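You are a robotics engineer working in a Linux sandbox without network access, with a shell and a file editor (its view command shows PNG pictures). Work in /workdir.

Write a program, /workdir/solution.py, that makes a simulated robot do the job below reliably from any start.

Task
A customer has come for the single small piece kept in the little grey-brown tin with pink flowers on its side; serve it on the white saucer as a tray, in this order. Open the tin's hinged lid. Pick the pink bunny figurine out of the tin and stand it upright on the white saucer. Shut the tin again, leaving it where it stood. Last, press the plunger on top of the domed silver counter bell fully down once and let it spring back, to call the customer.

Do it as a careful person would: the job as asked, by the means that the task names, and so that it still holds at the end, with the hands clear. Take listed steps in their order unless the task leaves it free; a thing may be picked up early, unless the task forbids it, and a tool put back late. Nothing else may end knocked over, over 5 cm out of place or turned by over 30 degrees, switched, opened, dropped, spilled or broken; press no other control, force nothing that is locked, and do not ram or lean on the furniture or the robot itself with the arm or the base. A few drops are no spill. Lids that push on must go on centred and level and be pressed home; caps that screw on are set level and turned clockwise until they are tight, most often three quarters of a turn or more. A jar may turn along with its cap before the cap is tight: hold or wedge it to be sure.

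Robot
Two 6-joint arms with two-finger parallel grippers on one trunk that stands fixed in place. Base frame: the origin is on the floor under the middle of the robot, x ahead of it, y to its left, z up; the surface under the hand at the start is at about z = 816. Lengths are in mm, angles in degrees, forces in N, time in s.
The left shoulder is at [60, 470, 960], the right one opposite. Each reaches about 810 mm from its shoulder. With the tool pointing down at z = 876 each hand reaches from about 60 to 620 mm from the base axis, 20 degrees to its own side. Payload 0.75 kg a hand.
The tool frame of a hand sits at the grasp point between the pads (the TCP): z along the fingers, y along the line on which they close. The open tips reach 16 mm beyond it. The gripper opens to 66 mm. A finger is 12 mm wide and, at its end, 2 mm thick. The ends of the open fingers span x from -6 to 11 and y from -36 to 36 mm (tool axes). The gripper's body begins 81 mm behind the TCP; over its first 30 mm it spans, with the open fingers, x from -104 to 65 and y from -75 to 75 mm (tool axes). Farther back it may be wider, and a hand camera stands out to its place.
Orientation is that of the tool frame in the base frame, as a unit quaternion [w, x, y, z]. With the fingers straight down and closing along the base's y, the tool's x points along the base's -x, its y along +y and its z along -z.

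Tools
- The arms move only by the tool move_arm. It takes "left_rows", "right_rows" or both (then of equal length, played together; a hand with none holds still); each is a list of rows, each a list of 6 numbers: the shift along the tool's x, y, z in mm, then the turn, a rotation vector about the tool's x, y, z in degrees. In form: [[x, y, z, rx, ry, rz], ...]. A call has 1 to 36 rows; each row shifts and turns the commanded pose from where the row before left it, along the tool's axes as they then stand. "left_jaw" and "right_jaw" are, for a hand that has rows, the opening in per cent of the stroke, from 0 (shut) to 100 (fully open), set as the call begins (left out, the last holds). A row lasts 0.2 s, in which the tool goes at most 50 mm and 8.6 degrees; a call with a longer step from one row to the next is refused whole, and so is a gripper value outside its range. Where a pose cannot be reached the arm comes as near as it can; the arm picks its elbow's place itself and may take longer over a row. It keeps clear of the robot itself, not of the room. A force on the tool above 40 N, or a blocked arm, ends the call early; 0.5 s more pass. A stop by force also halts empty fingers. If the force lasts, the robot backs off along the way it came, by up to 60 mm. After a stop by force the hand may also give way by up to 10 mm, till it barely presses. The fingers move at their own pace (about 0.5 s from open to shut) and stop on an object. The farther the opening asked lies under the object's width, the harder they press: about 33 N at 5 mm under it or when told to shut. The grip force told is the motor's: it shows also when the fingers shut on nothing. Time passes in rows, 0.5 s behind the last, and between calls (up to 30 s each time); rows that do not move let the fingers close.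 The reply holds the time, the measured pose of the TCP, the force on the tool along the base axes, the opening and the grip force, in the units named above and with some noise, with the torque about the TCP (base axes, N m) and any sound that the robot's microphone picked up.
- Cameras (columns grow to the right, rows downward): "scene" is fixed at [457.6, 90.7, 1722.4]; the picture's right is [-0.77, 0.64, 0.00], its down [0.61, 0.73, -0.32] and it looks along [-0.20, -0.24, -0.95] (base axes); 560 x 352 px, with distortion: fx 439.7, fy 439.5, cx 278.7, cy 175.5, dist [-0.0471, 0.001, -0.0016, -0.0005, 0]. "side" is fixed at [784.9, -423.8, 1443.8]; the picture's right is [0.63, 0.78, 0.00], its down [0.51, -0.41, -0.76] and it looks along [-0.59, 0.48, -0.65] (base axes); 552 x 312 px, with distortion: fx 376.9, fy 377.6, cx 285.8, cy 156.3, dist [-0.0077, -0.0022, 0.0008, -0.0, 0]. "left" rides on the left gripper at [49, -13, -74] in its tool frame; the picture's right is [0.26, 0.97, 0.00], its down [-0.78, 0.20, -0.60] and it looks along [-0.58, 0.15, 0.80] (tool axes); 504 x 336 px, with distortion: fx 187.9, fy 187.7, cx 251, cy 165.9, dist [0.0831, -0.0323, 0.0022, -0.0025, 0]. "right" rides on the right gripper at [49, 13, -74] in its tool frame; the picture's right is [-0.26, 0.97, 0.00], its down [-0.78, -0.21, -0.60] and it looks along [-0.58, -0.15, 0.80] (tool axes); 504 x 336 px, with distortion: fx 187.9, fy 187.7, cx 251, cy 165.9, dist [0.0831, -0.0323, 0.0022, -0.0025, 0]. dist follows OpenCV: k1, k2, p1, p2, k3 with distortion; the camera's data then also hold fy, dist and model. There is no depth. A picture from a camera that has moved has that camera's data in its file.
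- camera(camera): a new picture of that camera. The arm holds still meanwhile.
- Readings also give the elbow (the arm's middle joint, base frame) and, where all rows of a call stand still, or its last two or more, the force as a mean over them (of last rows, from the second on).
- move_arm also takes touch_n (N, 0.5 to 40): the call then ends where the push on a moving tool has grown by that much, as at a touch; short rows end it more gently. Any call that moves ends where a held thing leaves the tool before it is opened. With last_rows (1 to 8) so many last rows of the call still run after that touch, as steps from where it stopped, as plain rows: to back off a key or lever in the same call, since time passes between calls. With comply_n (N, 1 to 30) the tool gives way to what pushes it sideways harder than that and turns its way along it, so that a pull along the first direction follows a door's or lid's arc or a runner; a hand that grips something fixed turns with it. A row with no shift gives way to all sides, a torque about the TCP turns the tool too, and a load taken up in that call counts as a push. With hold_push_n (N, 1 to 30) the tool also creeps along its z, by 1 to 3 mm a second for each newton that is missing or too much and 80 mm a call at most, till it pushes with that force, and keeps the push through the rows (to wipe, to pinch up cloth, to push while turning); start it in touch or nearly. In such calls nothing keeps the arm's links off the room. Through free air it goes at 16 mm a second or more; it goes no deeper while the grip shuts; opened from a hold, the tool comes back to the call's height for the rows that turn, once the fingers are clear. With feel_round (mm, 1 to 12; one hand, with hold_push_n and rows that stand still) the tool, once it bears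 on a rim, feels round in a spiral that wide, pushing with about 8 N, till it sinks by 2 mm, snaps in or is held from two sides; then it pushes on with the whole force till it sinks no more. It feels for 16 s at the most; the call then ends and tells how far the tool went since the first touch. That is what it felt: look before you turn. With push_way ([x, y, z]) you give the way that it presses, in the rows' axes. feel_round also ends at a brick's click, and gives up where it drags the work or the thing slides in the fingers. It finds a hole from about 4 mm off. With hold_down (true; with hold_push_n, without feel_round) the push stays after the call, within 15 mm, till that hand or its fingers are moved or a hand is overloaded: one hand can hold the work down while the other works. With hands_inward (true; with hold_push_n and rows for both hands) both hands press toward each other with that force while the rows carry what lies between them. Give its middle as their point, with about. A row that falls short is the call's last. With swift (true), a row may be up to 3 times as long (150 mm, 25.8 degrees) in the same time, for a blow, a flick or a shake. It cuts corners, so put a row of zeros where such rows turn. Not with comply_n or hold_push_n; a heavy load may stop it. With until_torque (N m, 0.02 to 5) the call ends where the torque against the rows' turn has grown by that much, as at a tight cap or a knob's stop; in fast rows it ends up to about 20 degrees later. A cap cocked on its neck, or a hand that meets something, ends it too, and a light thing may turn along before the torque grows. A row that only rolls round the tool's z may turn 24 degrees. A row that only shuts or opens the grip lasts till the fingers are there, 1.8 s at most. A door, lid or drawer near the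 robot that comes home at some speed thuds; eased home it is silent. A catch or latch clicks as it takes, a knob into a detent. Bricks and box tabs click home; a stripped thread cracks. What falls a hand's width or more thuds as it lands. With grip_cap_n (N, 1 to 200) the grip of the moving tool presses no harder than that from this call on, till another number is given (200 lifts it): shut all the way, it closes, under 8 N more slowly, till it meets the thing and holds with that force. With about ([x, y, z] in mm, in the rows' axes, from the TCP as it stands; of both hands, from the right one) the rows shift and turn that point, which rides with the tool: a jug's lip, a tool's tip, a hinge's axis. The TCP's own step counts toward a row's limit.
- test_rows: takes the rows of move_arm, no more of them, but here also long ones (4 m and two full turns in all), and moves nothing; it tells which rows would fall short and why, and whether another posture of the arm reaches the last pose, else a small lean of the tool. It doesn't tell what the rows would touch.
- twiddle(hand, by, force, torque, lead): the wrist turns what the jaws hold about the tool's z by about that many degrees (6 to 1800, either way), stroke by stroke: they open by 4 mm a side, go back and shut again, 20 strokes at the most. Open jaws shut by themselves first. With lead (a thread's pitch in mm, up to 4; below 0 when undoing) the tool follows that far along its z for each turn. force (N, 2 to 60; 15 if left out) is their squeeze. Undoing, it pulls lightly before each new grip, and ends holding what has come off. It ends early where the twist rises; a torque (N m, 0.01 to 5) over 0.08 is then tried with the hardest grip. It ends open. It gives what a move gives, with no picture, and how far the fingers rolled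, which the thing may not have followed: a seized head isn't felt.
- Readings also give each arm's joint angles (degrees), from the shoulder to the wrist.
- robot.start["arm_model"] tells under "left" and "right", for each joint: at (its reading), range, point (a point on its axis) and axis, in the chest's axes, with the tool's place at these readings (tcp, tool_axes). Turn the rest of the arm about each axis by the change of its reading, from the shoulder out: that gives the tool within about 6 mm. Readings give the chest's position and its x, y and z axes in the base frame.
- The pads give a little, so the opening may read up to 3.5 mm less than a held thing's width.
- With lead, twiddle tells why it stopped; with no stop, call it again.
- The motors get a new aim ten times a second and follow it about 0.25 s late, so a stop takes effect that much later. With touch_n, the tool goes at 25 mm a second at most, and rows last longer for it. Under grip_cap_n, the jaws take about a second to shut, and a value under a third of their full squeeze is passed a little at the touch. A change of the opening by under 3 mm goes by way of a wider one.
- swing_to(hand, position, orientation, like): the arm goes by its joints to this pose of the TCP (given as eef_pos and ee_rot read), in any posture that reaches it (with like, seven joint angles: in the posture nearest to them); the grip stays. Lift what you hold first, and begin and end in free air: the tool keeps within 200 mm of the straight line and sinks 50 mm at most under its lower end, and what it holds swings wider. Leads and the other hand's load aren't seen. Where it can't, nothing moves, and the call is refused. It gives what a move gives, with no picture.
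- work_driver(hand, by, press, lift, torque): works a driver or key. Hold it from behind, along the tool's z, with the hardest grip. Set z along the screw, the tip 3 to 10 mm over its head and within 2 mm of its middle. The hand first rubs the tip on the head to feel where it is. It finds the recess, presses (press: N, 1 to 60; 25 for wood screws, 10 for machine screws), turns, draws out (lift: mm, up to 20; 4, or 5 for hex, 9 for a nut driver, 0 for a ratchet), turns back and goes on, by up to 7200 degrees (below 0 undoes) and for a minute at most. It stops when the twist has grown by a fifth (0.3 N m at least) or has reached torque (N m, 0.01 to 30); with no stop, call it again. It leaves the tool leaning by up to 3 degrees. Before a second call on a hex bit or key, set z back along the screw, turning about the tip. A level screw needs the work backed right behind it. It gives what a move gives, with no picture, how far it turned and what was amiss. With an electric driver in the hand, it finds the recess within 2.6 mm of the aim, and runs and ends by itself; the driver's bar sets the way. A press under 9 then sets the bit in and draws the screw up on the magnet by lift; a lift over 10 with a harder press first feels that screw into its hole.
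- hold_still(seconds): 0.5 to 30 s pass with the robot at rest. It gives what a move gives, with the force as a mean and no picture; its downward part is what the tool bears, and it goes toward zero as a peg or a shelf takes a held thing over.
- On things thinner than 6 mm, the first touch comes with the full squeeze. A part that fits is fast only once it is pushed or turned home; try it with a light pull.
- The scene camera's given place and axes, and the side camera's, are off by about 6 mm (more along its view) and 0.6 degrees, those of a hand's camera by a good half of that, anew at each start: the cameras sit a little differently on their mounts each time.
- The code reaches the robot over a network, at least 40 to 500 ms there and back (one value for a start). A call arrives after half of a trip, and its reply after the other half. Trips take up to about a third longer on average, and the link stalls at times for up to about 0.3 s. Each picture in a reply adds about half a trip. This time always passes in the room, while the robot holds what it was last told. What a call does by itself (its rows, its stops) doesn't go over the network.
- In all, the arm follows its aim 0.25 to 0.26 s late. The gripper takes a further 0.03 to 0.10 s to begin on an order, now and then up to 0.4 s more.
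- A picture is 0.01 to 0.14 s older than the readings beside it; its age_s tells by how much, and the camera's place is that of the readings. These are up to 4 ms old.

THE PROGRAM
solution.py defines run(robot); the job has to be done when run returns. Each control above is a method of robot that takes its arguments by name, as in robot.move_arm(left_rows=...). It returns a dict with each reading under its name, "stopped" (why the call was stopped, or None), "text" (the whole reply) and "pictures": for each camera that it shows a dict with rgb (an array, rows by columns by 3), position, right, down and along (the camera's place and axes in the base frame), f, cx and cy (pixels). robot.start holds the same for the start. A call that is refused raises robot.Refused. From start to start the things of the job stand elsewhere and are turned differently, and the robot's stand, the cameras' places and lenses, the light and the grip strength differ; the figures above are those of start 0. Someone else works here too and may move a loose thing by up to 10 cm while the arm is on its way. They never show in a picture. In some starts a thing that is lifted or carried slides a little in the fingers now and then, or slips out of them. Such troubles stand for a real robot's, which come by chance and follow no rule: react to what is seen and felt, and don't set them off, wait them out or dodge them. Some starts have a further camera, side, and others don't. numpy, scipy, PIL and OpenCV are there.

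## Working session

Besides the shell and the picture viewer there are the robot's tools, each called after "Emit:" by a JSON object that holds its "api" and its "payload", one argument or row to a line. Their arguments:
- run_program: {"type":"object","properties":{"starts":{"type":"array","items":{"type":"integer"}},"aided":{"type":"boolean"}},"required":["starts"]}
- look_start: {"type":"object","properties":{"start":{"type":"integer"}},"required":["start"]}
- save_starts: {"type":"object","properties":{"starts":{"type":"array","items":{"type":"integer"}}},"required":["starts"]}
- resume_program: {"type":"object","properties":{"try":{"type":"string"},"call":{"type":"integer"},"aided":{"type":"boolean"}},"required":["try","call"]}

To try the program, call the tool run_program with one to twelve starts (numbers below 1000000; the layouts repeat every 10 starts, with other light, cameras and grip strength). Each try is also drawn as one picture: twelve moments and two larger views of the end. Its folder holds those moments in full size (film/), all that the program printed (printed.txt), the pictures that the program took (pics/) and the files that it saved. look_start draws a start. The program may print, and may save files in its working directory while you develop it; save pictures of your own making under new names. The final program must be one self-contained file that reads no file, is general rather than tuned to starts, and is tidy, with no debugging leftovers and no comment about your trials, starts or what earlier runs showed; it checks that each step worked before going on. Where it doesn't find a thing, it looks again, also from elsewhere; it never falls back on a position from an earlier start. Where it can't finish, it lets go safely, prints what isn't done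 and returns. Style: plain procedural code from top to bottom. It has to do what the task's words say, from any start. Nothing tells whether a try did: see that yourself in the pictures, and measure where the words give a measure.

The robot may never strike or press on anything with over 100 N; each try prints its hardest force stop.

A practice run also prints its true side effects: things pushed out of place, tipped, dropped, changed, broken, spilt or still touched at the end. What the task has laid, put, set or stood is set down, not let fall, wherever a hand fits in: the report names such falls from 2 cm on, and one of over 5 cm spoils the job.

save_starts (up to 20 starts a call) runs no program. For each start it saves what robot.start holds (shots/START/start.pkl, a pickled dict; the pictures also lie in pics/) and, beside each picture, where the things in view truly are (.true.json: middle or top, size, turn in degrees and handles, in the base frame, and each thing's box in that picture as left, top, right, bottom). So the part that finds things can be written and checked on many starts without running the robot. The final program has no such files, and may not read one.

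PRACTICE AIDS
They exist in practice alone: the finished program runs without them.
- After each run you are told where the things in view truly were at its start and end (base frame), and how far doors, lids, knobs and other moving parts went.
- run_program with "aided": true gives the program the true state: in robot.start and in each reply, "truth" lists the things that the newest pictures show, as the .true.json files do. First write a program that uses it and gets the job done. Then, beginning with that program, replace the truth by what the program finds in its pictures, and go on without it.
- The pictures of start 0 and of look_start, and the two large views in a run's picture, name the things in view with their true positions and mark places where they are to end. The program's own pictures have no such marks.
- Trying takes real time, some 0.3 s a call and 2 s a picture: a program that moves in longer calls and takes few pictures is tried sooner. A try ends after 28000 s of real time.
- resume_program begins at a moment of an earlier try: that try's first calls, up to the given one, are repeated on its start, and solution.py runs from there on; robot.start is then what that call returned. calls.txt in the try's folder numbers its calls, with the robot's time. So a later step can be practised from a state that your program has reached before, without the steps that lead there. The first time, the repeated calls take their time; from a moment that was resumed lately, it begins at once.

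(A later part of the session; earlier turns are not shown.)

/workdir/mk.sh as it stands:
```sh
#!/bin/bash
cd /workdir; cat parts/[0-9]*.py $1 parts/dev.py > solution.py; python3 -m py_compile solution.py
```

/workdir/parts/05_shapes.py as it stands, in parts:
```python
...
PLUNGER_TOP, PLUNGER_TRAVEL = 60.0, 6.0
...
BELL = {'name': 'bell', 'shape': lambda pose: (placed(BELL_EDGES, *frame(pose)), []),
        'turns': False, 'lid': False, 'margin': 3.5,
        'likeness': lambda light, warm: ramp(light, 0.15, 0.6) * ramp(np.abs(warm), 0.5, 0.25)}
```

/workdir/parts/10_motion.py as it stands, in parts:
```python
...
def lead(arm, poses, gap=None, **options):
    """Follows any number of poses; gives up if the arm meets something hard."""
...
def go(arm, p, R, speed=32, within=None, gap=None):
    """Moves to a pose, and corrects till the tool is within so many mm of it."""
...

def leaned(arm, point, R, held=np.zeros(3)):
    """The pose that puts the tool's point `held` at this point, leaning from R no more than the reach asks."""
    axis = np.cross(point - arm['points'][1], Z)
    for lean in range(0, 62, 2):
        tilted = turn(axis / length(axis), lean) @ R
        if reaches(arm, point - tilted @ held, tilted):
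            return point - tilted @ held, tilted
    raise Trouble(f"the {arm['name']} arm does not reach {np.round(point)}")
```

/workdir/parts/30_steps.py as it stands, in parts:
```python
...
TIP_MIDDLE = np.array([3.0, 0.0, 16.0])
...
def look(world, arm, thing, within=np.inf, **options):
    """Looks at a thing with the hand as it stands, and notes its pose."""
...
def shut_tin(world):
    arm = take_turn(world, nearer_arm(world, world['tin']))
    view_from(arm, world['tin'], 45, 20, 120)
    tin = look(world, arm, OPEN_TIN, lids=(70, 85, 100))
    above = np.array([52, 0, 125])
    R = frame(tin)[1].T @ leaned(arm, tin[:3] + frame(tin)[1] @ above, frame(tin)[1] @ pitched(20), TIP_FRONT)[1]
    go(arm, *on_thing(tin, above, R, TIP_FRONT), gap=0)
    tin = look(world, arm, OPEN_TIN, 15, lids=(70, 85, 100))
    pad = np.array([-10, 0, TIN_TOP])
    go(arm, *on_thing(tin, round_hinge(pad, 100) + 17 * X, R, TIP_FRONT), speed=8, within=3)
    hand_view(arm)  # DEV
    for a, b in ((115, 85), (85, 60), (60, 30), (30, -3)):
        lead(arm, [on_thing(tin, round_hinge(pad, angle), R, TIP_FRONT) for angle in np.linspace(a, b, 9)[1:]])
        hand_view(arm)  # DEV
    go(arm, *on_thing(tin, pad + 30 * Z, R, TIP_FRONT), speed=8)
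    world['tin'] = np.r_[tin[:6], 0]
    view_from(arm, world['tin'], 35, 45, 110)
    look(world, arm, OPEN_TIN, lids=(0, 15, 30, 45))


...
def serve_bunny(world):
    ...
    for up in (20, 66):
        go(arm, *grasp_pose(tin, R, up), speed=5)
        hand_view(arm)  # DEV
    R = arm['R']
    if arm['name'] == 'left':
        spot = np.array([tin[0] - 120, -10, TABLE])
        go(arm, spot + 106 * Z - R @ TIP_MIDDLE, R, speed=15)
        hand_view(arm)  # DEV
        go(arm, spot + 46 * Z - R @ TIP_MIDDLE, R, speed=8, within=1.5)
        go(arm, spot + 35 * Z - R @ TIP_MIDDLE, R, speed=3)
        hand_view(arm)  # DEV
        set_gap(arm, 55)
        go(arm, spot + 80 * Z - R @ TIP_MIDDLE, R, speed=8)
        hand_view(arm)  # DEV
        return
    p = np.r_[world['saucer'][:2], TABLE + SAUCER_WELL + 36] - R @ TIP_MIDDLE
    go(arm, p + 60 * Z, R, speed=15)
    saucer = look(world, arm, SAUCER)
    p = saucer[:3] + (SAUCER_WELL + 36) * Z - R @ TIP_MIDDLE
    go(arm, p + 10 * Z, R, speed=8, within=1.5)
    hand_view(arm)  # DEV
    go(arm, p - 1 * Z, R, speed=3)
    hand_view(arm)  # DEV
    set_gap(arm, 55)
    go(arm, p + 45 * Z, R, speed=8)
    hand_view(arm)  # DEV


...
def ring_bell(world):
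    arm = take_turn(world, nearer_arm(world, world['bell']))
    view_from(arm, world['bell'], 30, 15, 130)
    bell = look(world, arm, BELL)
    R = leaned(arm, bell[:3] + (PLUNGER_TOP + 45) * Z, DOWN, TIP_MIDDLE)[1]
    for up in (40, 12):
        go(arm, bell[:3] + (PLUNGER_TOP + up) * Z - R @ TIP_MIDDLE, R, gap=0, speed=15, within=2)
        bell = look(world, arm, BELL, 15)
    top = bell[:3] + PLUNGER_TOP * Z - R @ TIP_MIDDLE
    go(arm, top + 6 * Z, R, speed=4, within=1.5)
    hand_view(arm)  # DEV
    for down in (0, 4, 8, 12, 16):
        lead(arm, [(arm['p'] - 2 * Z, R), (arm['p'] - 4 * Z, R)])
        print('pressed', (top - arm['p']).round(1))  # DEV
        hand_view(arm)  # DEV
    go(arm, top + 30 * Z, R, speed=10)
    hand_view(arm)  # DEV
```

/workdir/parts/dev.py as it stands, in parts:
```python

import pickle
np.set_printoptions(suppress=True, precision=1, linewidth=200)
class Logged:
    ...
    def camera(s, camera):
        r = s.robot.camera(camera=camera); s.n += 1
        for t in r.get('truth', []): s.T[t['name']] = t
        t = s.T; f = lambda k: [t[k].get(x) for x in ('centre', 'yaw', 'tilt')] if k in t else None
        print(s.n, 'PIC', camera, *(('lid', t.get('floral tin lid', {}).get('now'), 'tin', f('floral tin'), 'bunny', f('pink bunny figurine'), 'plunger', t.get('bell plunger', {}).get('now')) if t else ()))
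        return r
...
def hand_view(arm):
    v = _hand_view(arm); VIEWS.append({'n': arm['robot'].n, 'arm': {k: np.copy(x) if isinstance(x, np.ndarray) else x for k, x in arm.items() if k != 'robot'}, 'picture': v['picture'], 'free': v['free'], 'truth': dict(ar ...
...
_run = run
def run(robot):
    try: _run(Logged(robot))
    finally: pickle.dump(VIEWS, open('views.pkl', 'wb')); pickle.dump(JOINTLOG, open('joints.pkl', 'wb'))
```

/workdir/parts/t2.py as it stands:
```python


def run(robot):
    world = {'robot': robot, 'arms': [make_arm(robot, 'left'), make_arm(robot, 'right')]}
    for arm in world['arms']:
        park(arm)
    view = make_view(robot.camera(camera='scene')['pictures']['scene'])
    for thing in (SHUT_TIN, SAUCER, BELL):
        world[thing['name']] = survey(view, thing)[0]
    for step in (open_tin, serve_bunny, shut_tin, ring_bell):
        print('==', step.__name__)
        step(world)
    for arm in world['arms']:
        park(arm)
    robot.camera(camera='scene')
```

Emit:
{"api": "run_program", "payload": {
  "starts": [0],
  "aided": true
}}

```text
start 0: the program ran to its end; ended at 229 s after 111 calls; force stops 0; side effects: none; picture: runs/010_start0/film.png
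truly, at the start (base frame, mm): floral tin lid middle [420.0, -50.0, 884.0], turned to -0.0 degrees (shut 0.0, open 100.0); saucer middle [326.0, -228.0, 826.0], turned 171.0 degrees; bell plunger middle [380.0, 120.0, 873.0], slid to -0.0 (shut 0.0, open 6.0); counter bell middle [380.0, 120.0, 839.0], turned -90.0 degrees; floral tin middle [419.0, -50.0, 846.0], turned -90.0 degrees; rubber price stamp middle [540.0, -190.0, 855.0], turned -90.0 degrees; pad of price tickets middle [555.0, -300.0, 821.0], turned -90.0 degrees; ink pad middle [544.0, -445.0, 823.0], turned -90.0 degrees; tag drawer middle [397.0, 42.0, 706.0], slid to 0.0 (shut 0.0, open 340.0); piggy bank middle [618.0, 104.0, 874.0], turned -70.0 degrees; dip dish middle [580.0, -70.0, 831.0], turned -90.0 degrees; ball of wrapping paper middle [680.0, -184.0, 830.0]; ink pad lid middle [616.0, -445.0, 819.0], turned to 180.0 degrees (shut 0.0, open 180.0)
truly, at the end (base frame, mm): floral tin lid middle [415.0, -54.0, 884.0], turned to -0.0 degrees (shut 0.0, open 100.0); pink bunny figurine middle [325.0, -227.0, 850.0], turned -90.0 degrees; saucer middle [326.0, -228.0, 826.0], turned 171.0 degrees; bell plunger middle [379.0, 120.0, 873.0], slid to -0.0 (shut 0.0, open 6.0); ink pad middle [544.0, -445.0, 823.0], turned -90.0 degrees; sponge middle [560.0, -570.0, 832.0]; cloth drawer middle [397.0, -562.0, 706.0], slid to 0.0 (shut 0.0, open 340.0); pad of price tickets middle [555.0, -300.0, 821.0], turned -90.0 degrees; ink pad lid middle [616.0, -445.0, 819.0], turned to 180.0 degrees (shut 0.0, open 180.0); counter bell middle [379.0, 120.0, 839.0], turned -90.0 degrees; rubber price stamp middle [540.0, -190.0, 855.0], turned -90.0 degrees
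truly, parts that move: floral tin lid turns from 0 (shut) to 100 (open) degrees: -0 at the start, -0 to 98.1 on the way, -0 at the end; bell plunger slides from 0 (shut) to 6 (open) mm: -0 at the start, -0 to 6 on the way, -0 at the end; tag drawer slides from 0 (shut) to 340 (open) mm: 0 at the start, 0 to 0 on the way, 0 at the end; ink pad lid turns from 0 (shut) to 180 (open) degrees: 180 at the start, 180 to 180 on the way, 180 at the end; cloth drawer slides from 0 (shut) to 340 (open) mm: 0 at the start, 0 to 0 on the way, 0 at the end; kitchen scale tare button slides from 0 (shut) to 2 (open) mm: -0 at the start, -0 to -0 on the way, -0 at the end
 
      miss [-0.1 -0.1 -0.8] joints [-0.   0.1  0.   0.1 -0.  -0.1] moved [-0.   0.1 -0.2  0.2 -0.2 -0.4]
96 PIC left lid -0.0 tin [[414.0, -54.0, 846.0], -89.0, 0] bunny [[325.0, -227.0, 850.0], -90.0, 0] plunger -0.0
97 l t209 3 [381.5 113.8 895.3] F [ 3. -2.  6.] gap 0.1 26.1  
      miss [-1.2 -1.1  0.1] joints [ 0.2 -0.1  0.1  0.1 -0.1  0.1] moved [ 0.2  0.2  0.4 -0.1 -0.7  0.3]
pressed [ 1.2  1.6 -1.6]
98 PIC left lid -0.0 tin [[414.0, -54.0, 846.0], -89.0, 0] bunny [[325.0, -227.0, 850.0], -90.0, 0] plunger -0.0
99 l t211 3 [381.  113.  891.3] F [1. 0. 6.] gap 0.1 25.7  
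      miss [-0.7 -0.6 -0.2] joints [ 0.2  0.1 -0.2 -0.3  0.2  0.3] moved [ 0.3  0.5  0.1 -0.5 -0.3  0.5]
pressed [1.7 2.4 2.4]
100 PIC left lid -0.0 tin [[414.0, -54.0, 846.0], -89.0, 0] bunny [[325.0, -227.0, 850.0], -90.0, 0] plunger 1.5
101 l t213 3 [381.9 112.2 887.5] F [ 1. -3.  7.] gap 0.1 26.3  ['heard: click']
      miss [ 0.8 -0.6  0.3] joints [-0.1  0.2 -0.3  0.2  0.1 -0.4] moved [-0.2  0.4  0.1  0.5 -0.6 -0.6]
pressed [0.8 3.2 6.2]
102 PIC left lid -0.0 tin [[414.0, -54.0, 846.0], -89.0, 0] bunny [[325.0, -227.0, 850.0], -90.0, 0] plunger 5.0
103 l t215 3 [382.3 112.  886.3] F [ 8. -9. 16.] gap 0.1 26.0  
      miss [ 0.2 -0.1  2.7] joints [ 0.  -0.3 -0.  -0.1  0.1  0.3] moved [ 0.1  0.   0.3 -0.4 -0.5  0.7]
pressed [0.4 3.4 7.5]
104 PIC left lid -0.0 tin [[414.0, -54.0, 846.0], -89.0, 0] bunny [[325.0, -227.0, 850.0], -90.0, 0] plunger 6.0
105 l t217 3 [382.4 111.9 886.3] F [ 7. -7. 18.] gap 0.1 25.5  
      miss [ 0.  -0.2  3.7] joints [-0.1 -0.6  0.2  0.2 -0.2 -0.2] moved [-0.1 -0.1  0.2  0.3 -0.3 -0.5]
pressed [0.3 3.5 7.5]
106 PIC left lid -0.0 tin [[414.0, -54.0, 846.0], -89.0, 0] bunny [[325.0, -227.0, 850.0], -90.0, 0] plunger 6.0
107 l t220 8 [381.6 118.2 915.5] F [-1.  1. -8.] gap 0.1 25.8  
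      miss [-1.1  2.7 -8.1] joints [-0.1  0.7  0.4 -0.2  0.1 -0.3] moved [-0.3 -1.7 -3.  -0.3  6.5 -0.4]
108 PIC left lid -0.0 tin [[414.0, -54.0, 846.0], -89.0, 0] bunny [[325.0, -227.0, 850.0], -90.0, 0] plunger -0.0
109 l t223 7 [382.4 117.8 965.9] F [-0.  0. -8.] gap 0.1 25.7  
      miss [ 0.4 -0.4 -1.5] joints [ 0.   0.2 -0.1 -0.  -0.1  0.1] moved [ 0.  -2.  -6.5 -0.   8.6  0.1]
110 l t228 21 [ 267.3  480.4 1055.3] F [ 2. -1. -9.] gap 66.1 0.1  
      miss [-4.9 -0.7 -0.5] joints [-1.6 -1.5  1.1  1.7 -0.3 -1.2] moved [-51.8 -55.1  46.2   1.8   6.9 -51.3]
111 PIC scene lid -0.0 tin [[414.0, -54.0, 846.0], -89.0, 0] bunny [[325.0, -227.0, 850.0], -90.0, 0] plunger -0.0
```

```bash
cd /workdir && head -165 runs/010*/printed.txt | cut -c1-150 | sed 's/  */ /g; s/plunger.*//'
```

```text
1 l t5 22 [ 268.3 481.3 1055.3] F [10. -1. 8.] gap 66.2 0.1 
 miss [-1.7 1.3 -0.7] joints [-1.2 -0.6 0.6 0.9 -0.4 -1.4] moved [-64.9 -51.8 66.1 0.7 -15.4 -65. ]
2 r t9 14 [ 269.3 -481.2 1056.7] F [10. 0. 6.] gap 65.8 0.1 
 miss [-0.7 -1.2 0.7] joints [-1. -0.4 0.2 0.8 -0.2 -0.9] moved [-42.6 -29.4 36.2 0.8 -7.9 -42.4]
3 PIC scene lid -0.0 tin None bunny None 
== open_tin
4 r t24 24 [365.9 -58.4 962.9] F [-5. -8. 1.] gap 65.8 0.0 
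 miss [ -0.3 0.4 -10.1] joints [ 0.1 1.5 -0.6 -0. 0.7 -0.1] moved [ 65.2 52.3 -38.7 -23.6 -23.9 68. ]
5 PIC right lid -0.0 tin [[419.0, -50.0, 846.0], -90.0, 0] bunny None 
 seen tin [420.9 -50.8 816. -0. -0. -0.7 0. ] support 1.00 offset [-0.4 -0.3 -0.1 1.3 -0. 0.2]
6 r t31 28 [416.7 -94.9 968.1] F [-13. -8. -2.] gap 65.8 0.1 
 miss [-1.3 1.3 -1.5] joints [ 0. 0.2 0.2 0.8 0. -0.6] moved [ -26.4 -4.8 12. 63.4 -13.5 -140. ]
7 PIC right lid -0.0 tin [[419.0, -50.0, 846.0], -90.0, 0] bunny None 
 seen tin [426.5 -43.8 816.2 0. 0.1 1.6 0. ] support 0.93 offset [-0.3 -0.5 0.6 1.2 -1.7 -2.9]
8 r t34 8 [424.2 -76.2 922. ] F [-13. -9. 0.] gap 65.8 0.1 
 miss [2. 0.8 2. ] joints [ 0. -0.1 -0.1 0.1 -0.5 -0.3] moved [ 0.8 7.1 -2. 2.9 -2.2 -3.1]
9 PIC right lid -0.0 tin [[419.0, -50.0, 846.0], -90.0, 0] bunny None 
 seen tin [424.3 -46. 816.1 0.2 -0.1 1.3 0. ] support 0.89 offset [-0.3 -0.5 0.6 1. -1.6 -2.5]
10 r t38 8 [419.6 -76. 900.2] F [2. 1. 5.] gap 65.8 0.0 
 miss [-0.3 -1.7 0.1] joints [-0.1 0. 0. -0.2 0.5 -0.1] moved [ 0.2 1.2 2.7 2.4 -2.4 -3.5]
11 PIC right lid -0.0 tin [[419.0, -50.0, 846.0], -90.0, 0] bunny None 
 seen tin [422.9 -47.1 816.1 0.2 -0.2 1.2 0. ] support 0.89 offset [-0.3 -0.5 0.7 1. -1.5 -2.1]
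12 r t40 3 [417.8 -74.6 895.9] F [3. 1. 5.] gap 65.8 0.0 
 miss [-1.3 -0.8 -0.4] joints [-0.1 -0.1 0.3 0.3 0.2 -0.4] moved [ 0.1 -0.1 1.3 1. -1. -1.5]
13 r t41 3 [419. -74.2 895.7] F [-12. -9. 1.] gap 65.8 0.2 
 miss [-0.1 -0.4 -0.6] joints [ 0.1 0. 0.1 -0.3 -0.2 0.5] moved [ 0.2 0. -0.2 -0.6 -0.4 0.9]
14 r t45 4 [419.9 -73.1 895.7] F [-5. -3. 2.] gap 39.2 9.9 
15 r t47 9 [422.6 -74.7 899.5] F [-15. -9. 1.] gap 39.2 9.3 
 miss [-1.7 0.1 -0.5] joints [-0. 0.2 -0.2 0.1 0.7 0.3] moved [-2.7 5.4 -9.6 -0.1 14.8 8.7]
16 PIC right lid 14.5 tin [[418.0, -51.0, 846.0], -89.0, 1] bunny [[418.0, -51.0, 848.0], -90.0, 1] 
17 r t52 16 [438.9 -77.3 902.7] F [-21. -9. 2.] gap 39.6 10.9 
 miss [-0.5 -1. -1. ] joints [-0.1 -0. 0.4 0.2 0. -0.3] moved [ -4.9 17.4 -26. 6.8 29.5 20.5]
18 PIC right lid 43.9 tin [[421.0, -53.0, 846.0], -89.0, 0] bunny [[421.0, -53.0, 848.0], -90.0, 0] 
19 r t55 4 [439.1 -77.3 902.7] F [0. 1. 0.] gap 57.8 0.1 
20 r t57 7 [461.8 -83.7 924.8] F [-24. -12. 0.] gap 57.8 0.1 
 miss [ 1.9 -0.5 -1.1] joints [-0.1 0.5 -0.9 -0.1 0.3 0.6] moved [ -1.6 3.2 -10.8 -0.4 5.5 5.5]
21 r t59 6 [462.1 -84.6 961.3] F [-0. 1. -8.] gap 57.8 0.0 
 miss [ 0. -0.8 -1.3] joints [-0. 0.1 -0.1 -0.2 0.2 0.1] moved [-0. -1.3 -4.7 0.4 3.7 5. ]
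22 r t66 30 [355. -50. 977.1] F [ 0. -2. -8.] gap 65.3 0.0 
 miss [-2.6 -0.2 2.8] joints [ 0.7 -0.5 0.7 -1.4 -0. 1.5] moved [ 40. -31.1 43.5 -90.9 -35.2 125. ]
23 PIC right lid 44.2 tin [[421.0, -53.0, 846.0], -89.0, 0] bunny [[421.0, -53.0, 847.0], -90.0, 0] 
 seen tin [421.3 -50.4 815.7 -0.2 -0.5 2.9 45.5] support 0.95 offset [-0.3 -0.8 1.2 1.2 -1.9 -2. ]
24 r t70 8 [366.5 -50.9 920.7] F [0. 4. 4.] gap 46.2 0.1 
 miss [-1.2 1.2 -2.3] joints [ 0.1 0.1 0.3 -0.1 -0.6 0.4] moved [ 1.5 3.7 10.5 -17.8 -10.5 17.2]
25 PIC right lid 44.2 tin [[421.0, -53.0, 846.0], -89.0, 0] bunny [[421.0, -53.0, 847.0], -90.0, 0] 
 seen tin [420.4 -50.9 815.5 -0.1 -0.2 2.9 46.2] support 0.95 offset [-0.3 -1. 1.2 1.2 -2. -1.8]
26 r t74 8 [397. -51.2 911.8] F [ -7. -14. 2.] gap 46.2 0.1 
 miss [0.5 0.7 1.3] joints [-0. 0. -0.3 0.2 0.2 -0.3] moved [-3.4 3.1 -3.5 0.3 -1.7 -3. ]
27 r t79 25 [437.8 -50.1 918.3] F [ -8. -14. 1.] gap 46.2 0.1 
 miss [ 0.5 0.4 -0.5] joints [ 0.1 0.4 -0.5 0.2 0.5 -0.3] moved [-4.3 3.1 -6.9 2.5 -0.3 -7.2]
28 r t82 7 [407.4 -52.6 929. ] F [ 9. 16. -4.] gap 46.2 0.1 
 miss [-0.4 -1. -0.7] joints [ 0.1 0. 0.2 -0.4 0.2 0.5] moved [ 3.2 -3.9 4.6 -0.7 1.6 3.4]
29 r t84 6 [405.5 -52.3 966.5] F [ 0. 1. -8.] gap 46.2 0.2 
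 miss [-1.6 0.6 -0.3] joints [ 0. -0.3 0.3 0.4 -0.5 -0.6] moved [ 0. -3.1 -2.8 3.8 3.3 -6.3]
30 r t87 11 [390.2 -55.6 975.9] F [-11. -16. -5.] gap 66.0 0.0 
 miss [ 0.7 -1.1 0.8] joints [-0.2 -0.4 0.5 0. -0.5 -0.1] moved [ -6.1 3.2 -16.6 31.4 16.5 -25.6]
31 PIC right lid 97.5 tin [[421.0, -53.0, 846.0], -89.0, 0] bunny [[421.0, -53.0, 847.0], -90.0, 0] 
 seen tin [422.1 -50. 816. 0. -0.4 2.6 101. ] support 0.89 offset [-0.3 -0.9 1.2 1.3 -1.8 -1.9]
== serve_bunny
grasp right [ 0.3 0. -0.9]
32 r t89 3 [391.4 -53.2 976.2] F [-10. -18. -5.] gap 66.0 0.1 
 miss [-0.1 -0. -0. ] joints [ 0.1 0.3 -0.4 -0.2 0.6 0.4] moved [ 0.3 0.9 -1.5 -0.4 1.1 0.7]
33 PIC right lid 97.5 tin [[421.0, -53.0, 846.0], -89.0, 0] bunny [[421.0, -53.0, 847.0], -90.0, 0] 
 seen tin [421.8 -50.6 815.8 0. -0.3 2.4 101.4] support 0.92 offset [-0.3 -0.9 1.2 1.4 -1.7 -1.9]
34 r t93 8 [422.3 -51.3 914.2] F [-6. -6. 2.] gap 54.2 0.1 
 miss [ 0.5 0.8 -1. ] joints [-0. 0. 0.2 -0. -0.5 -0.2] moved [-2.8 5.7 2.5 -0.5 -9.5 -0.5]
35 PIC right lid 97.5 tin [[421.0, -53.0, 846.0], -89.0, 0] bunny [[421.0, -53.0, 847.0], -90.0, 0] 
 seen tin [420.5 -52.5 816. 0.1 -0.4 2.5 104.5] support 0.96 offset [-0.3 -0.9 1.2 1.5 -1.6 -1.9]
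36 r t96 6 [420.6 -51.4 899.5] F [3. 1. 6.] gap 52.0 0.1 
 miss [-0.3 2. 1.7] joints [ 0.1 0.1 -0.5 0.3 0.3 0.1] moved [ 0.2 0.3 2.1 -0.3 -2.7 1.5]
37 r t98 3 [419.9 -53.4 895.9] F [13. 18. -1.] gap 52.0 0.0 
 miss [-1. 0. -2.] joints [ 0.1 0.1 0.2 -0.1 -0.1 -0.2] moved [ 0.1 0. 0.7 -0.5 -0.3 -0.3]
38 r t99 3 [420.1 -52.5 897.2] F [ 1. 3. -6.] gap 52.0 0.0 
 miss [-0.8 0.9 -0.6] joints [ 0. -0.1 0.2 0.3 -0.3 0.2] moved [-0.1 -0.2 0. 0.5 -0.3 0.4]
39 PIC right lid 97.5 tin [[421.0, -53.0, 846.0], -89.0, 0] bunny [[421.0, -53.0, 847.0], -90.0, 0] 
 seen tin [419.6 -52.9 816.2 0.2 -0.4 2.6 104.5] support 0.96 offset [-0.4 -0.9 1.3 1.5 -1.4 -2. ]
40 r t103 10 [421.8 -51.9 874.9] F [2. 3. 5.] gap 52.0 0.0 
 miss [1. 1. 3.] joints [ 0.1 -0.1 -0.2 -0.5 0.1 0. ] moved [ 0.2 1.6 2. -1.5 -3.6 1.5]
41 r t104 3 [420.3 -53. 871.8] F [1. 3. 5.] gap 52.0 0.1 
 miss [-0.5 -0.1 -0. ] joints [-0.1 -0.1 0.1 0.5 -0.1 -0. ] moved [-0.2 0. 0.4 0.9 -0.2 -0. ]
42 PIC right lid 97.6 tin [[420.0, -53.0, 847.0], -89.0, 1] bunny [[421.0, -53.0, 848.0], -90.0, 1] 
43 r t107 4 [420.1 -53.6 870.6] F [-7. -9. 2.] gap 32.2 19.4 
44 PIC right lid 98.1 tin [[419.0, -53.0, 846.0], -90.0, 0] bunny [[419.0, -54.0, 847.0], -90.0, 0] 
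45 r t110 8 [420. -52.9 888.4] F [ 1. -1. -9.] gap 32.2 19.4 
 miss [-0.7 0.2 -3.6] joints [ 0.1 0.4 -0.3 0.1 0.3 -0.2] moved [ 0.3 -0.9 -1.9 0.2 3. -1.2]
46 PIC right lid 98.1 tin [[419.0, -53.0, 846.0], -90.0, 0] bunny [[419.0, -54.0, 865.0], -90.0, 1] 
47 r t115 17 [418.5 -53.6 938.1] F [ 2. 0. -8.] gap 32.2 19.0 
 miss [-1.7 -0.1 -0.1] joints [ 0.2 -0.2 0.2 0.1 0.1 0. ] moved [ 0.2 -3.2 -4. 1. 6.5 -2.1]
48 PIC right lid 98.1 tin [[419.0, -53.0, 846.0], -90.0, 0] bunny [[418.0, -54.0, 915.0], -90.0, 1] 
49 r t121 23 [ 326.9 -233.8 942.1] F [ 7. 11. -1.] gap 30.9 18.9 
 miss [1.3 0.7 5.8] joints [-0. -1. 0.2 -0.4 -0.6 0. ] moved [ -4.8 -37.2 53.6 -2.8 -18.3 1.4]
50 PIC right lid 98.1 tin [[419.0, -53.0, 846.0], -90.0, 0] bunny [[327.0, -234.0, 915.0], -90.0, 2] 
 seen saucer [ 325.6 -226.7 815.5 -0.1 0. 0. 0. ] support 0.89 offset [-0.4 -0.6 0.7 1.6 -1.2 -2. ]
51 r t126 13 [ 324.4 -227.5 880.1] F [1. 1. 6.] gap 30.9 18.8 
 miss [-0.7 0. -3.7] joints [ 0. 0.6 0. 0.3 -0.2 0.2] moved [ 0.9 8.2 3.5 -3.2 -8.9 6.4]
52 r t127 3 [ 325. -228.6 886.5] F [ 8. 10. -5.] gap 30.9 19.0 
 miss [-0.1 -1.1 2.6] joints [ 0. -0.5 0.1 -0.1 0.3 -0.4] moved [ 0. -1.1 0.1 -0.4 0.4 -0.5]
53 r t129 3 [ 324.3 -227. 881.5] F [-7. -8. 2.] gap 30.9 19.1 
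 miss [-0.8 0.5 -2.3] joints [ 0.1 0.3 0.1 -0. -0.3 0.8] moved [ 0.1 0.8 -0. 0.1 -0.5 1.1]
54 r t130 3 [ 326.3 -226.9 885.7] F [ 2. 6. -6.] gap 30.9 18.9 
 miss [1.2 0.6 1.8] joints [-0.1 -0.1 -0.3 0.1 0.3 -0.5] moved [-0.2 -0.4 -0.4 0.1 0.6 -1.3]
55 r t132 3 [ 324.8 -227.4 884.5] F [ 7. 10. -4.] gap 30.9 18.5 
 miss [-0.3 0.1 0.7] joints [-0.1 -0.2 0.2 0.3 -0.4 -0. ] moved [-0.1 -0.2 0.6 0.3 -0.7 0.5]
56 PIC right lid 98.1 tin [[419.0, -53.0, 846.0], -90.0, 0] bunny [[324.0, -228.0, 857.0], -90.0, 3] 
57 r t135 8 [ 325.4 -226.6 877. ] F [-2. -3. 14.] gap 30.9 18.6 
 miss [0.3 0.8 4.2] joints [ 0.2 -0.5 -0.2 -0.1 0.6 0.6] moved [ 0.5 1.2 0.3 -1.6 -1. 2.3]
58 PIC right lid 98.1 tin [[419.0, -53.0, 846.0], -90.0, 0] bunny [[325.0, -227.0, 850.0], -90.0, 2] 
59 r t137 4 [ 325.5 -226.5 877. ] F [-0. 1. 2.] gap 54.8 0.0 
60 r t140 10 [ 324.5 -229.5 915.4] F [ 0. 1. -10.] gap 54.8 0.1 
 miss [-0.6 -1.7 -3.7] joints [-0.3 0.3 0.4 0.3 -0.3 0.1] moved [-0.4 -4.7 -3.2 4.3 7.8 -5.7]
61 PIC right lid 98.1 tin [[419.0, -53.0, 846.0], -90.0, 0] bunny [[325.0, -227.0, 850.0], -90.0, 0] 
== shut_tin
62 r t143 7 [ 324.3 -229.8 968.2] F [-0. 2. -9.] gap 54.8 0.1 
 miss [-0.8 0.5 1.4] joints [ 0.1 -0.2 -0.1 0.2 0.1 -0.6] moved [ 0.1 -4.7 -5.7 2.9 9.8 -4.9]
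63 r t146 12 [387.9 -55.7 970.2] F [-10. -18. -4.] gap 65.7 0.0 
 miss [-1.1 0.3 -6.7] joints [ 0.2 0.7 0.1 -0.2 0.1 0.2] moved [ 7.2 33.7 -47.6 0.3 16.1 2.6]
64 PIC right lid 98.1 tin [[419.0, -53.0, 846.0], -90.0, 0] bunny [[325.0, -227.0, 850.0], -90.0, 0] 
 seen tin [418.8 -50.9 815.8 -0. -0.2 2.2 102.1] support 0.94 offset [-0.4 -0.6 0.7 1.6 -1.2 -2. ]
65 r t150 9 [475.1 -49.7 955.9] F [-16. -20. -5.] gap 0.0 8.9 
 miss [ 0.8 1.1 -1.5] joints [-0.2 0.6 -0.8 0.6 0.3 -0.6] moved [ -7.7 14.1 -22. 2.7 4.7 -9.5]
66 PIC right lid 98.1 tin [[419.0, -53.0, 846.0], -90.0, 0] bunny [[325.0, -227.0, 850.0], -90.0, 0] 
 seen tin [419.5 -53.5 816. -0. 0. 2.4 100.9] support 0.84 offset [-0.4 -0.7 0.7 1.6 -1.2 -2. ]
67 r t154 9 [477.5 -53.2 923. ] F [15. 19. 2.] gap 0.0 8.6 
 miss [ 1.2 -0.1 2.8] joints [-0.1 -0.1 -0.2 -0.1 0.1 0.2] moved [-0.2 -0.3 7. -0.9 -6.9 2.1]
68 r t155 3 [475.5 -53.2 919.3] F [3. 3. 6.] gap 0.0 8.1 
 miss [-0.9 -0.1 -0.9] joints [ 0.2 -0.2 0.6 -0.5 -0.4 0.3] moved [ 0.3 -0. 0.8 -0.5 -0.4 0.1]
69 PIC right lid 98.1 tin [[419.0, -53.0, 846.0], -90.0, 0] bunny [[325.0, -227.0, 850.0], -90.0, 0] 
70 r t159 9 [451. -52.6 921.2] F [16. 20. 0.] gap 0.0 8.2 
 miss [-1. 1.4 -2.4] joints [ 0.1 0.5 -0.5 0.2 0.4 -0.1] moved [ 2. -3.7 6.2 0. -1.6 2.6]
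71 PIC right lid 80.7 tin [[414.0, -54.0, 846.0], -89.0, 0] bunny [[325.0, -227.0, 850.0], -90.0, 0] 
72 r t162 9 [438.1 -53.9 924.3] F [14. 19. 0.] gap 0.0 9.0 
 miss [-0.3 0.5 0. ] joints [ 0.2 0.1 -0.1 -0.4 0.1 0.3] moved [ 1.3 -2.5 4. -1. -1.4 2.1]
73 PIC right lid 64.9 tin [[414.0, -54.0, 846.0], -89.0, 0] bunny [[325.0, -227.0, 850.0], -90.0, 0] 
74 r t165 9 [422.7 -54.5 917.7] F [14. 19. 0.] gap 0.0 7.8 
 miss [-1. 0.4 0.5] joints [-0.1 -0.2 0.2 0.5 -0.3 -0.4] moved [ 1.1 -2. 4.7 0.3 -2.5 1.5]
75 PIC right lid 31.0 tin [[414.0, -54.0, 846.0], -89.0, 0] bunny [[325.0, -227.0, 850.0], -90.0, 0] 
76 r t168 9 [414.3 -53.7 906.4] F [12. 18. 0.] gap 0.0 8.5 ['heard: thud']
 miss [0.4 1.5 4.2] joints [ 0.2 -0.3 -0.1 -0.4 -0.1 0.5] moved [ 1.2 -0.5 3.3 -1.5 -2.8 2.9]
77 PIC right lid -0.0 tin [[414.0, -54.0, 846.0], -89.0, 0] bunny [[325.0, -227.0, 850.0], -90.0, 0] 
78 r t171 7 [413.8 -57. 930.3] F [ 0. -1. -7.] gap 0.0 8.6 
 miss [-0.6 -1.7 -3.6] joints [-0.1 0.1 0.4 0.2 -0.1 -0.1] moved [-0.2 -1.2 -2.9 1.3 4.8 -2.2]
79 r t174 6 [413.3 -57.1 964.2] F [ 1. 0. -8.] gap 0.0 8.7 
 miss [-0.5 0.1 -0.5] joints [-0. 0.1 -0.1 0.2 0.2 -0.1] moved [-0. -1.1 -4.7 0.8 5.8 -1.9]
80 r t177 11 [351.8 -56. 939.9] F [ 7. 17. -4.] gap 66.0 0.1 
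 miss [ 1.1 -1. 1.9] joints [ 0.1 -0.3 0.5 -1.4 0. 1.1] moved [ 14.9 -9. 30.4 -37.5 -17.1 41. ]
81 PIC right lid -0.0 tin [[414.0, -54.0, 846.0], -89.0, 0] bunny [[325.0, -227.0, 850.0], -90.0, 0] 
 seen tin [415.2 -52.3 815.6 -0.2 -0.1 2.7 -0.2] support 0.98 offset [-0.4 -0.6 0.5 1.6 -1.2 -1.8]
== ring_bell
82 r t180 6 [351.3 -56.4 966.2] F [ 2. -0. -10.] gap 66.0 0.0 
 miss [-1.2 0.2 -0.8] joints [ 0.1 0. 0. 0.3 0. -0.3] moved [ 0.1 -2.1 -2.2 2.5 2.6 -4.4]
83 r t185 24 [ 268.9 -483.7 1052.7] F [-8. 0. -8.] gap 66.0 0.1 
 miss [ 0.6 0.2 -3.5] joints [-1.6 0.6 0.3 1.8 -0.1 -1.9] moved [-74.6 -47.3 24.4 52.9 32.1 -97.6]
84 l t190 21 [349.8 116.1 965.9] F [-8. 15. -4.] gap 66.2 0.1 
 miss [ 1.5 1.7 -8.3] joints [-0.4 1.2 -0.3 0.2 0.6 -0. ] moved [ 59.8 45.1 -30.5 -13.9 -20.6 64.3]
85 PIC left lid -0.0 tin [[414.0, -54.0, 846.0], -89.0, 0] bunny [[325.0, -227.0, 850.0], -90.0, 0] 
 seen bell [377.9 115.4 816. -0. -0. -0. 0. ] support 1.00 offset [-0.1 0.1 -0.1 0.5 1. -0.7]
86 l t194 10 [383.3 111.9 932. ] F [-12. 14. -4.] gap 0.1 25.4 
 miss [-0.1 -1.6 -0.4] joints [ 0.2 0.2 -0.2 -0.1 -0. -0.1] moved [ -7.8 10.3 -10.6 12.5 5.7 -11.8]
87 PIC left lid -0.0 tin [[414.0, -54.0, 846.0], -89.0, 0] bunny [[325.0, -227.0, 850.0], -90.0, 0] 
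 seen bell [377.5 117.3 816.2 -0. -0. -0. 0. ] support 1.00 offset [-0.1 0.3 -0.3 0.4 1.2 -0.3]
88 l t197 6 [384.8 114.9 906.6] F [ 2. -3. 6.] gap 0.1 26.2 
 miss [ 1.8 -0.5 1.3] joints [-0.2 0. -0.3 0.2 -0.1 -0.3] moved [-0.5 0.9 3.7 0.3 -5. -0.5]
89 l t198 3 [381.5 117.3 903.4] F [ 1. -0. 2.] gap 0.1 26.1 
 miss [-1.5 1.9 -1.9] joints [ 0.1 0. 0.3 -0.2 0.2 0.1] moved [ 0.3 0. 0.6 -0.4 0.3 0.4]
90 l t200 3 [381.9 112.9 904.9] F [-10. 12. -0.] gap 0.1 25.6 
```

View /workdir/runs/010_start0/film.png

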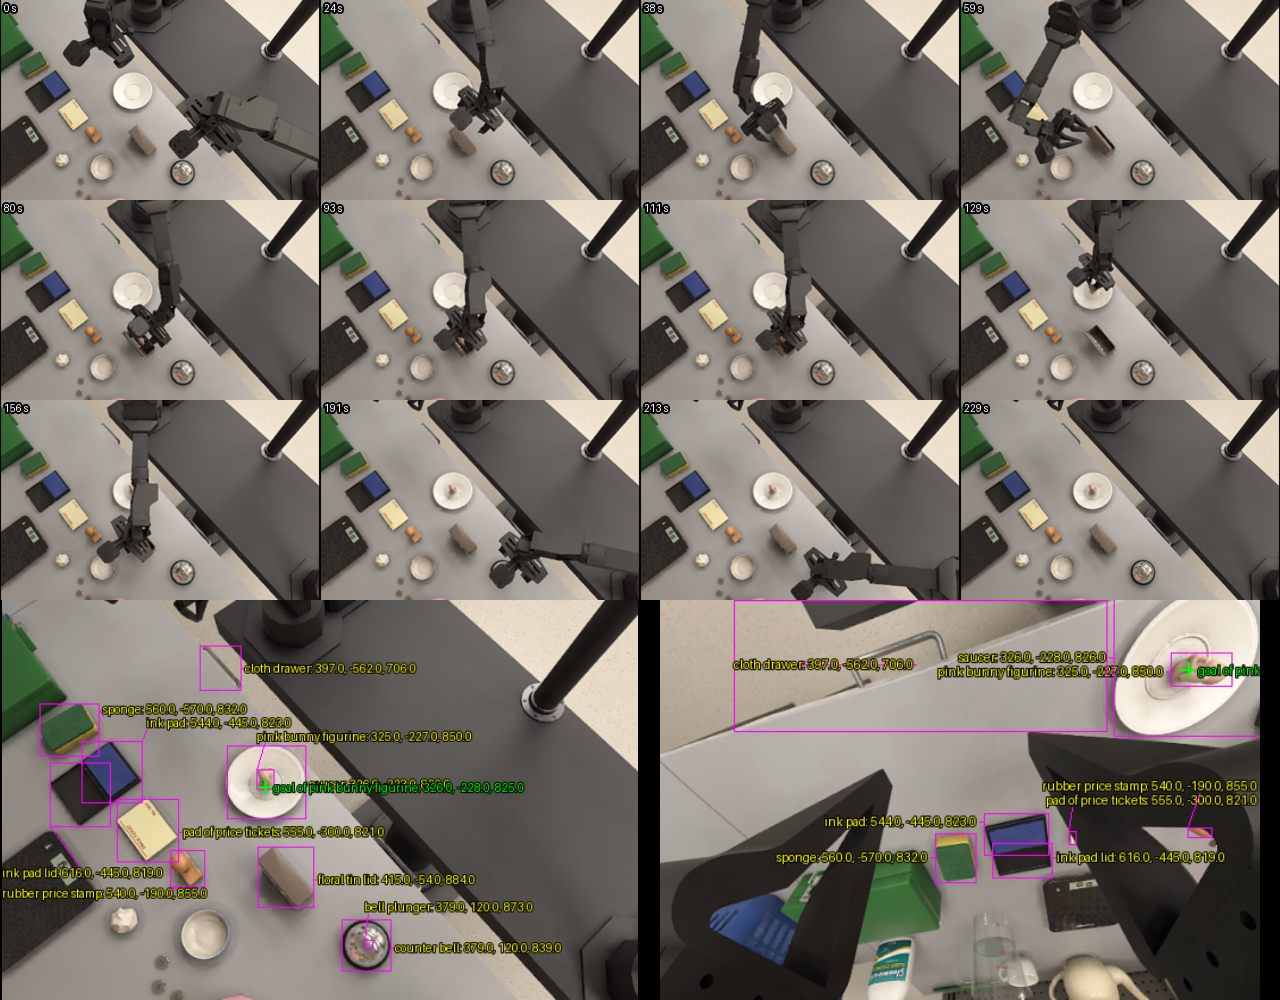

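```bash
cd /workdir && python3 - <<'EOF'
p='parts/10_motion.py'; s=open(p).read()
s=s.replace('''def leaned(''','''def feel_down(arm, depth, step=3.0):
    """Lowers the tool a step at a time till it is held up, by `depth` at most; tells whether it was."""
    p, R, forces = arm['p'], arm['R'], []
    for down in np.arange(step, depth + step, step):
        before = arm['p']
        lead(arm, [(np.r_[p[:2], before[2] - step * share], R) for share in (0.5, 1)])
        forces.append(arm['force'][2])
        if len(forces) > 1 and before[2] - arm['p'][2] < 0.6 * step and forces[-1] > max(forces[0], 5) + 3:
            return True
    return False


def leaned(''')
open(p,'w').write(s)
p='parts/30_steps.py'; s=open(p).read()
s=s.replace('''        go(arm, spot + 46 * Z - R @ TIP_MIDDLE, R, speed=8, within=1.5)
        go(arm, spot + 35 * Z - R @ TIP_MIDDLE, R, speed=3)
''','''        go(arm, spot + 56 * Z - R @ TIP_MIDDLE, R, speed=8)
        print('felt', feel_down(arm, 30))
''')
s=s.replace('''    go(arm, p + 10 * Z, R, speed=8, within=1.5)
    hand_view(arm)  # DEV
    go(arm, p - 1 * Z, R, speed=3)
''','''    go(arm, p + 20 * Z, R, speed=8)
    hand_view(arm)  # DEV
    print('felt', feel_down(arm, 30))
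''')
s=s[:s.index("    for up in (40, 12):")]+'''    for up in (40, 14):
        go(arm, bell[:3] + (PLUNGER_TOP + up) * Z - R @ TIP_MIDDLE, R, gap=3, speed=15)
        bell = look(world, arm, BELL, 15)
    top = bell[:3] + PLUNGER_TOP * Z - R @ TIP_MIDDLE
    go(arm, top + 7 * Z, R, speed=4, within=1.5)
    hand_view(arm)  # DEV
    go(arm, top - 11 * Z, R, speed=4)
    print('pressed', (top - arm['p']).round(1))  # DEV
    hand_view(arm)  # DEV
    go(arm, top + 30 * Z, R, speed=10)
    hand_view(arm)  # DEV
'''
s=s.replace("((115, 85), (85, 60), (60, 30), (30, -3))","((115, 100), (100, 85), (85, 60), (60, 12), (12, -4))")
open(p,'w').write(s)
p='parts/dev.py'; s=open(p).read()
s=s.replace("import pickle\n","import pickle, builtins\nLOG = open('log.txt', 'w')\ndef print(*a): builtins.print(*a, file=LOG, flush=True)\n")
s=s.replace("    try: _run(Logged(robot))\n","    try: _run(Logged(robot))\n    except Trouble as t: print('TROUBLE', t); builtins.print('TROUBLE', t)\n")
s=s.replace("""('lid', t.get('floral tin lid', {}).get('now'), 'tin', f('floral tin'), 'bunny', f('pink bunny figurine'), 'plunger', t.get('bell plunger', {}).get('now'))""","""('lid', t.get('floral tin lid', {}).get('now'), 'tin', f('floral tin'), 'bunny', f('pink bunny figurine'), 'saucer', f('saucer'), 'bell', f('counter bell'), t.get('bell plunger', {}).get('now'))""")
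s=s.replace("""f = lambda k: [t[k].get(x) for x in ('centre', 'yaw', 'tilt')] if k in t else None""","""f = lambda k: '%d,%d,%d' % tuple(t[k]['centre']) + ('' if k in ('saucer', 'counter bell') else '/%s/%s' % (t[k].get('yaw'), t[k].get('tilt'))) if k in t else None""")
open(p,'w').write(s)
EOF
./mk.sh parts/t2.py
```

```text
(no output)
```

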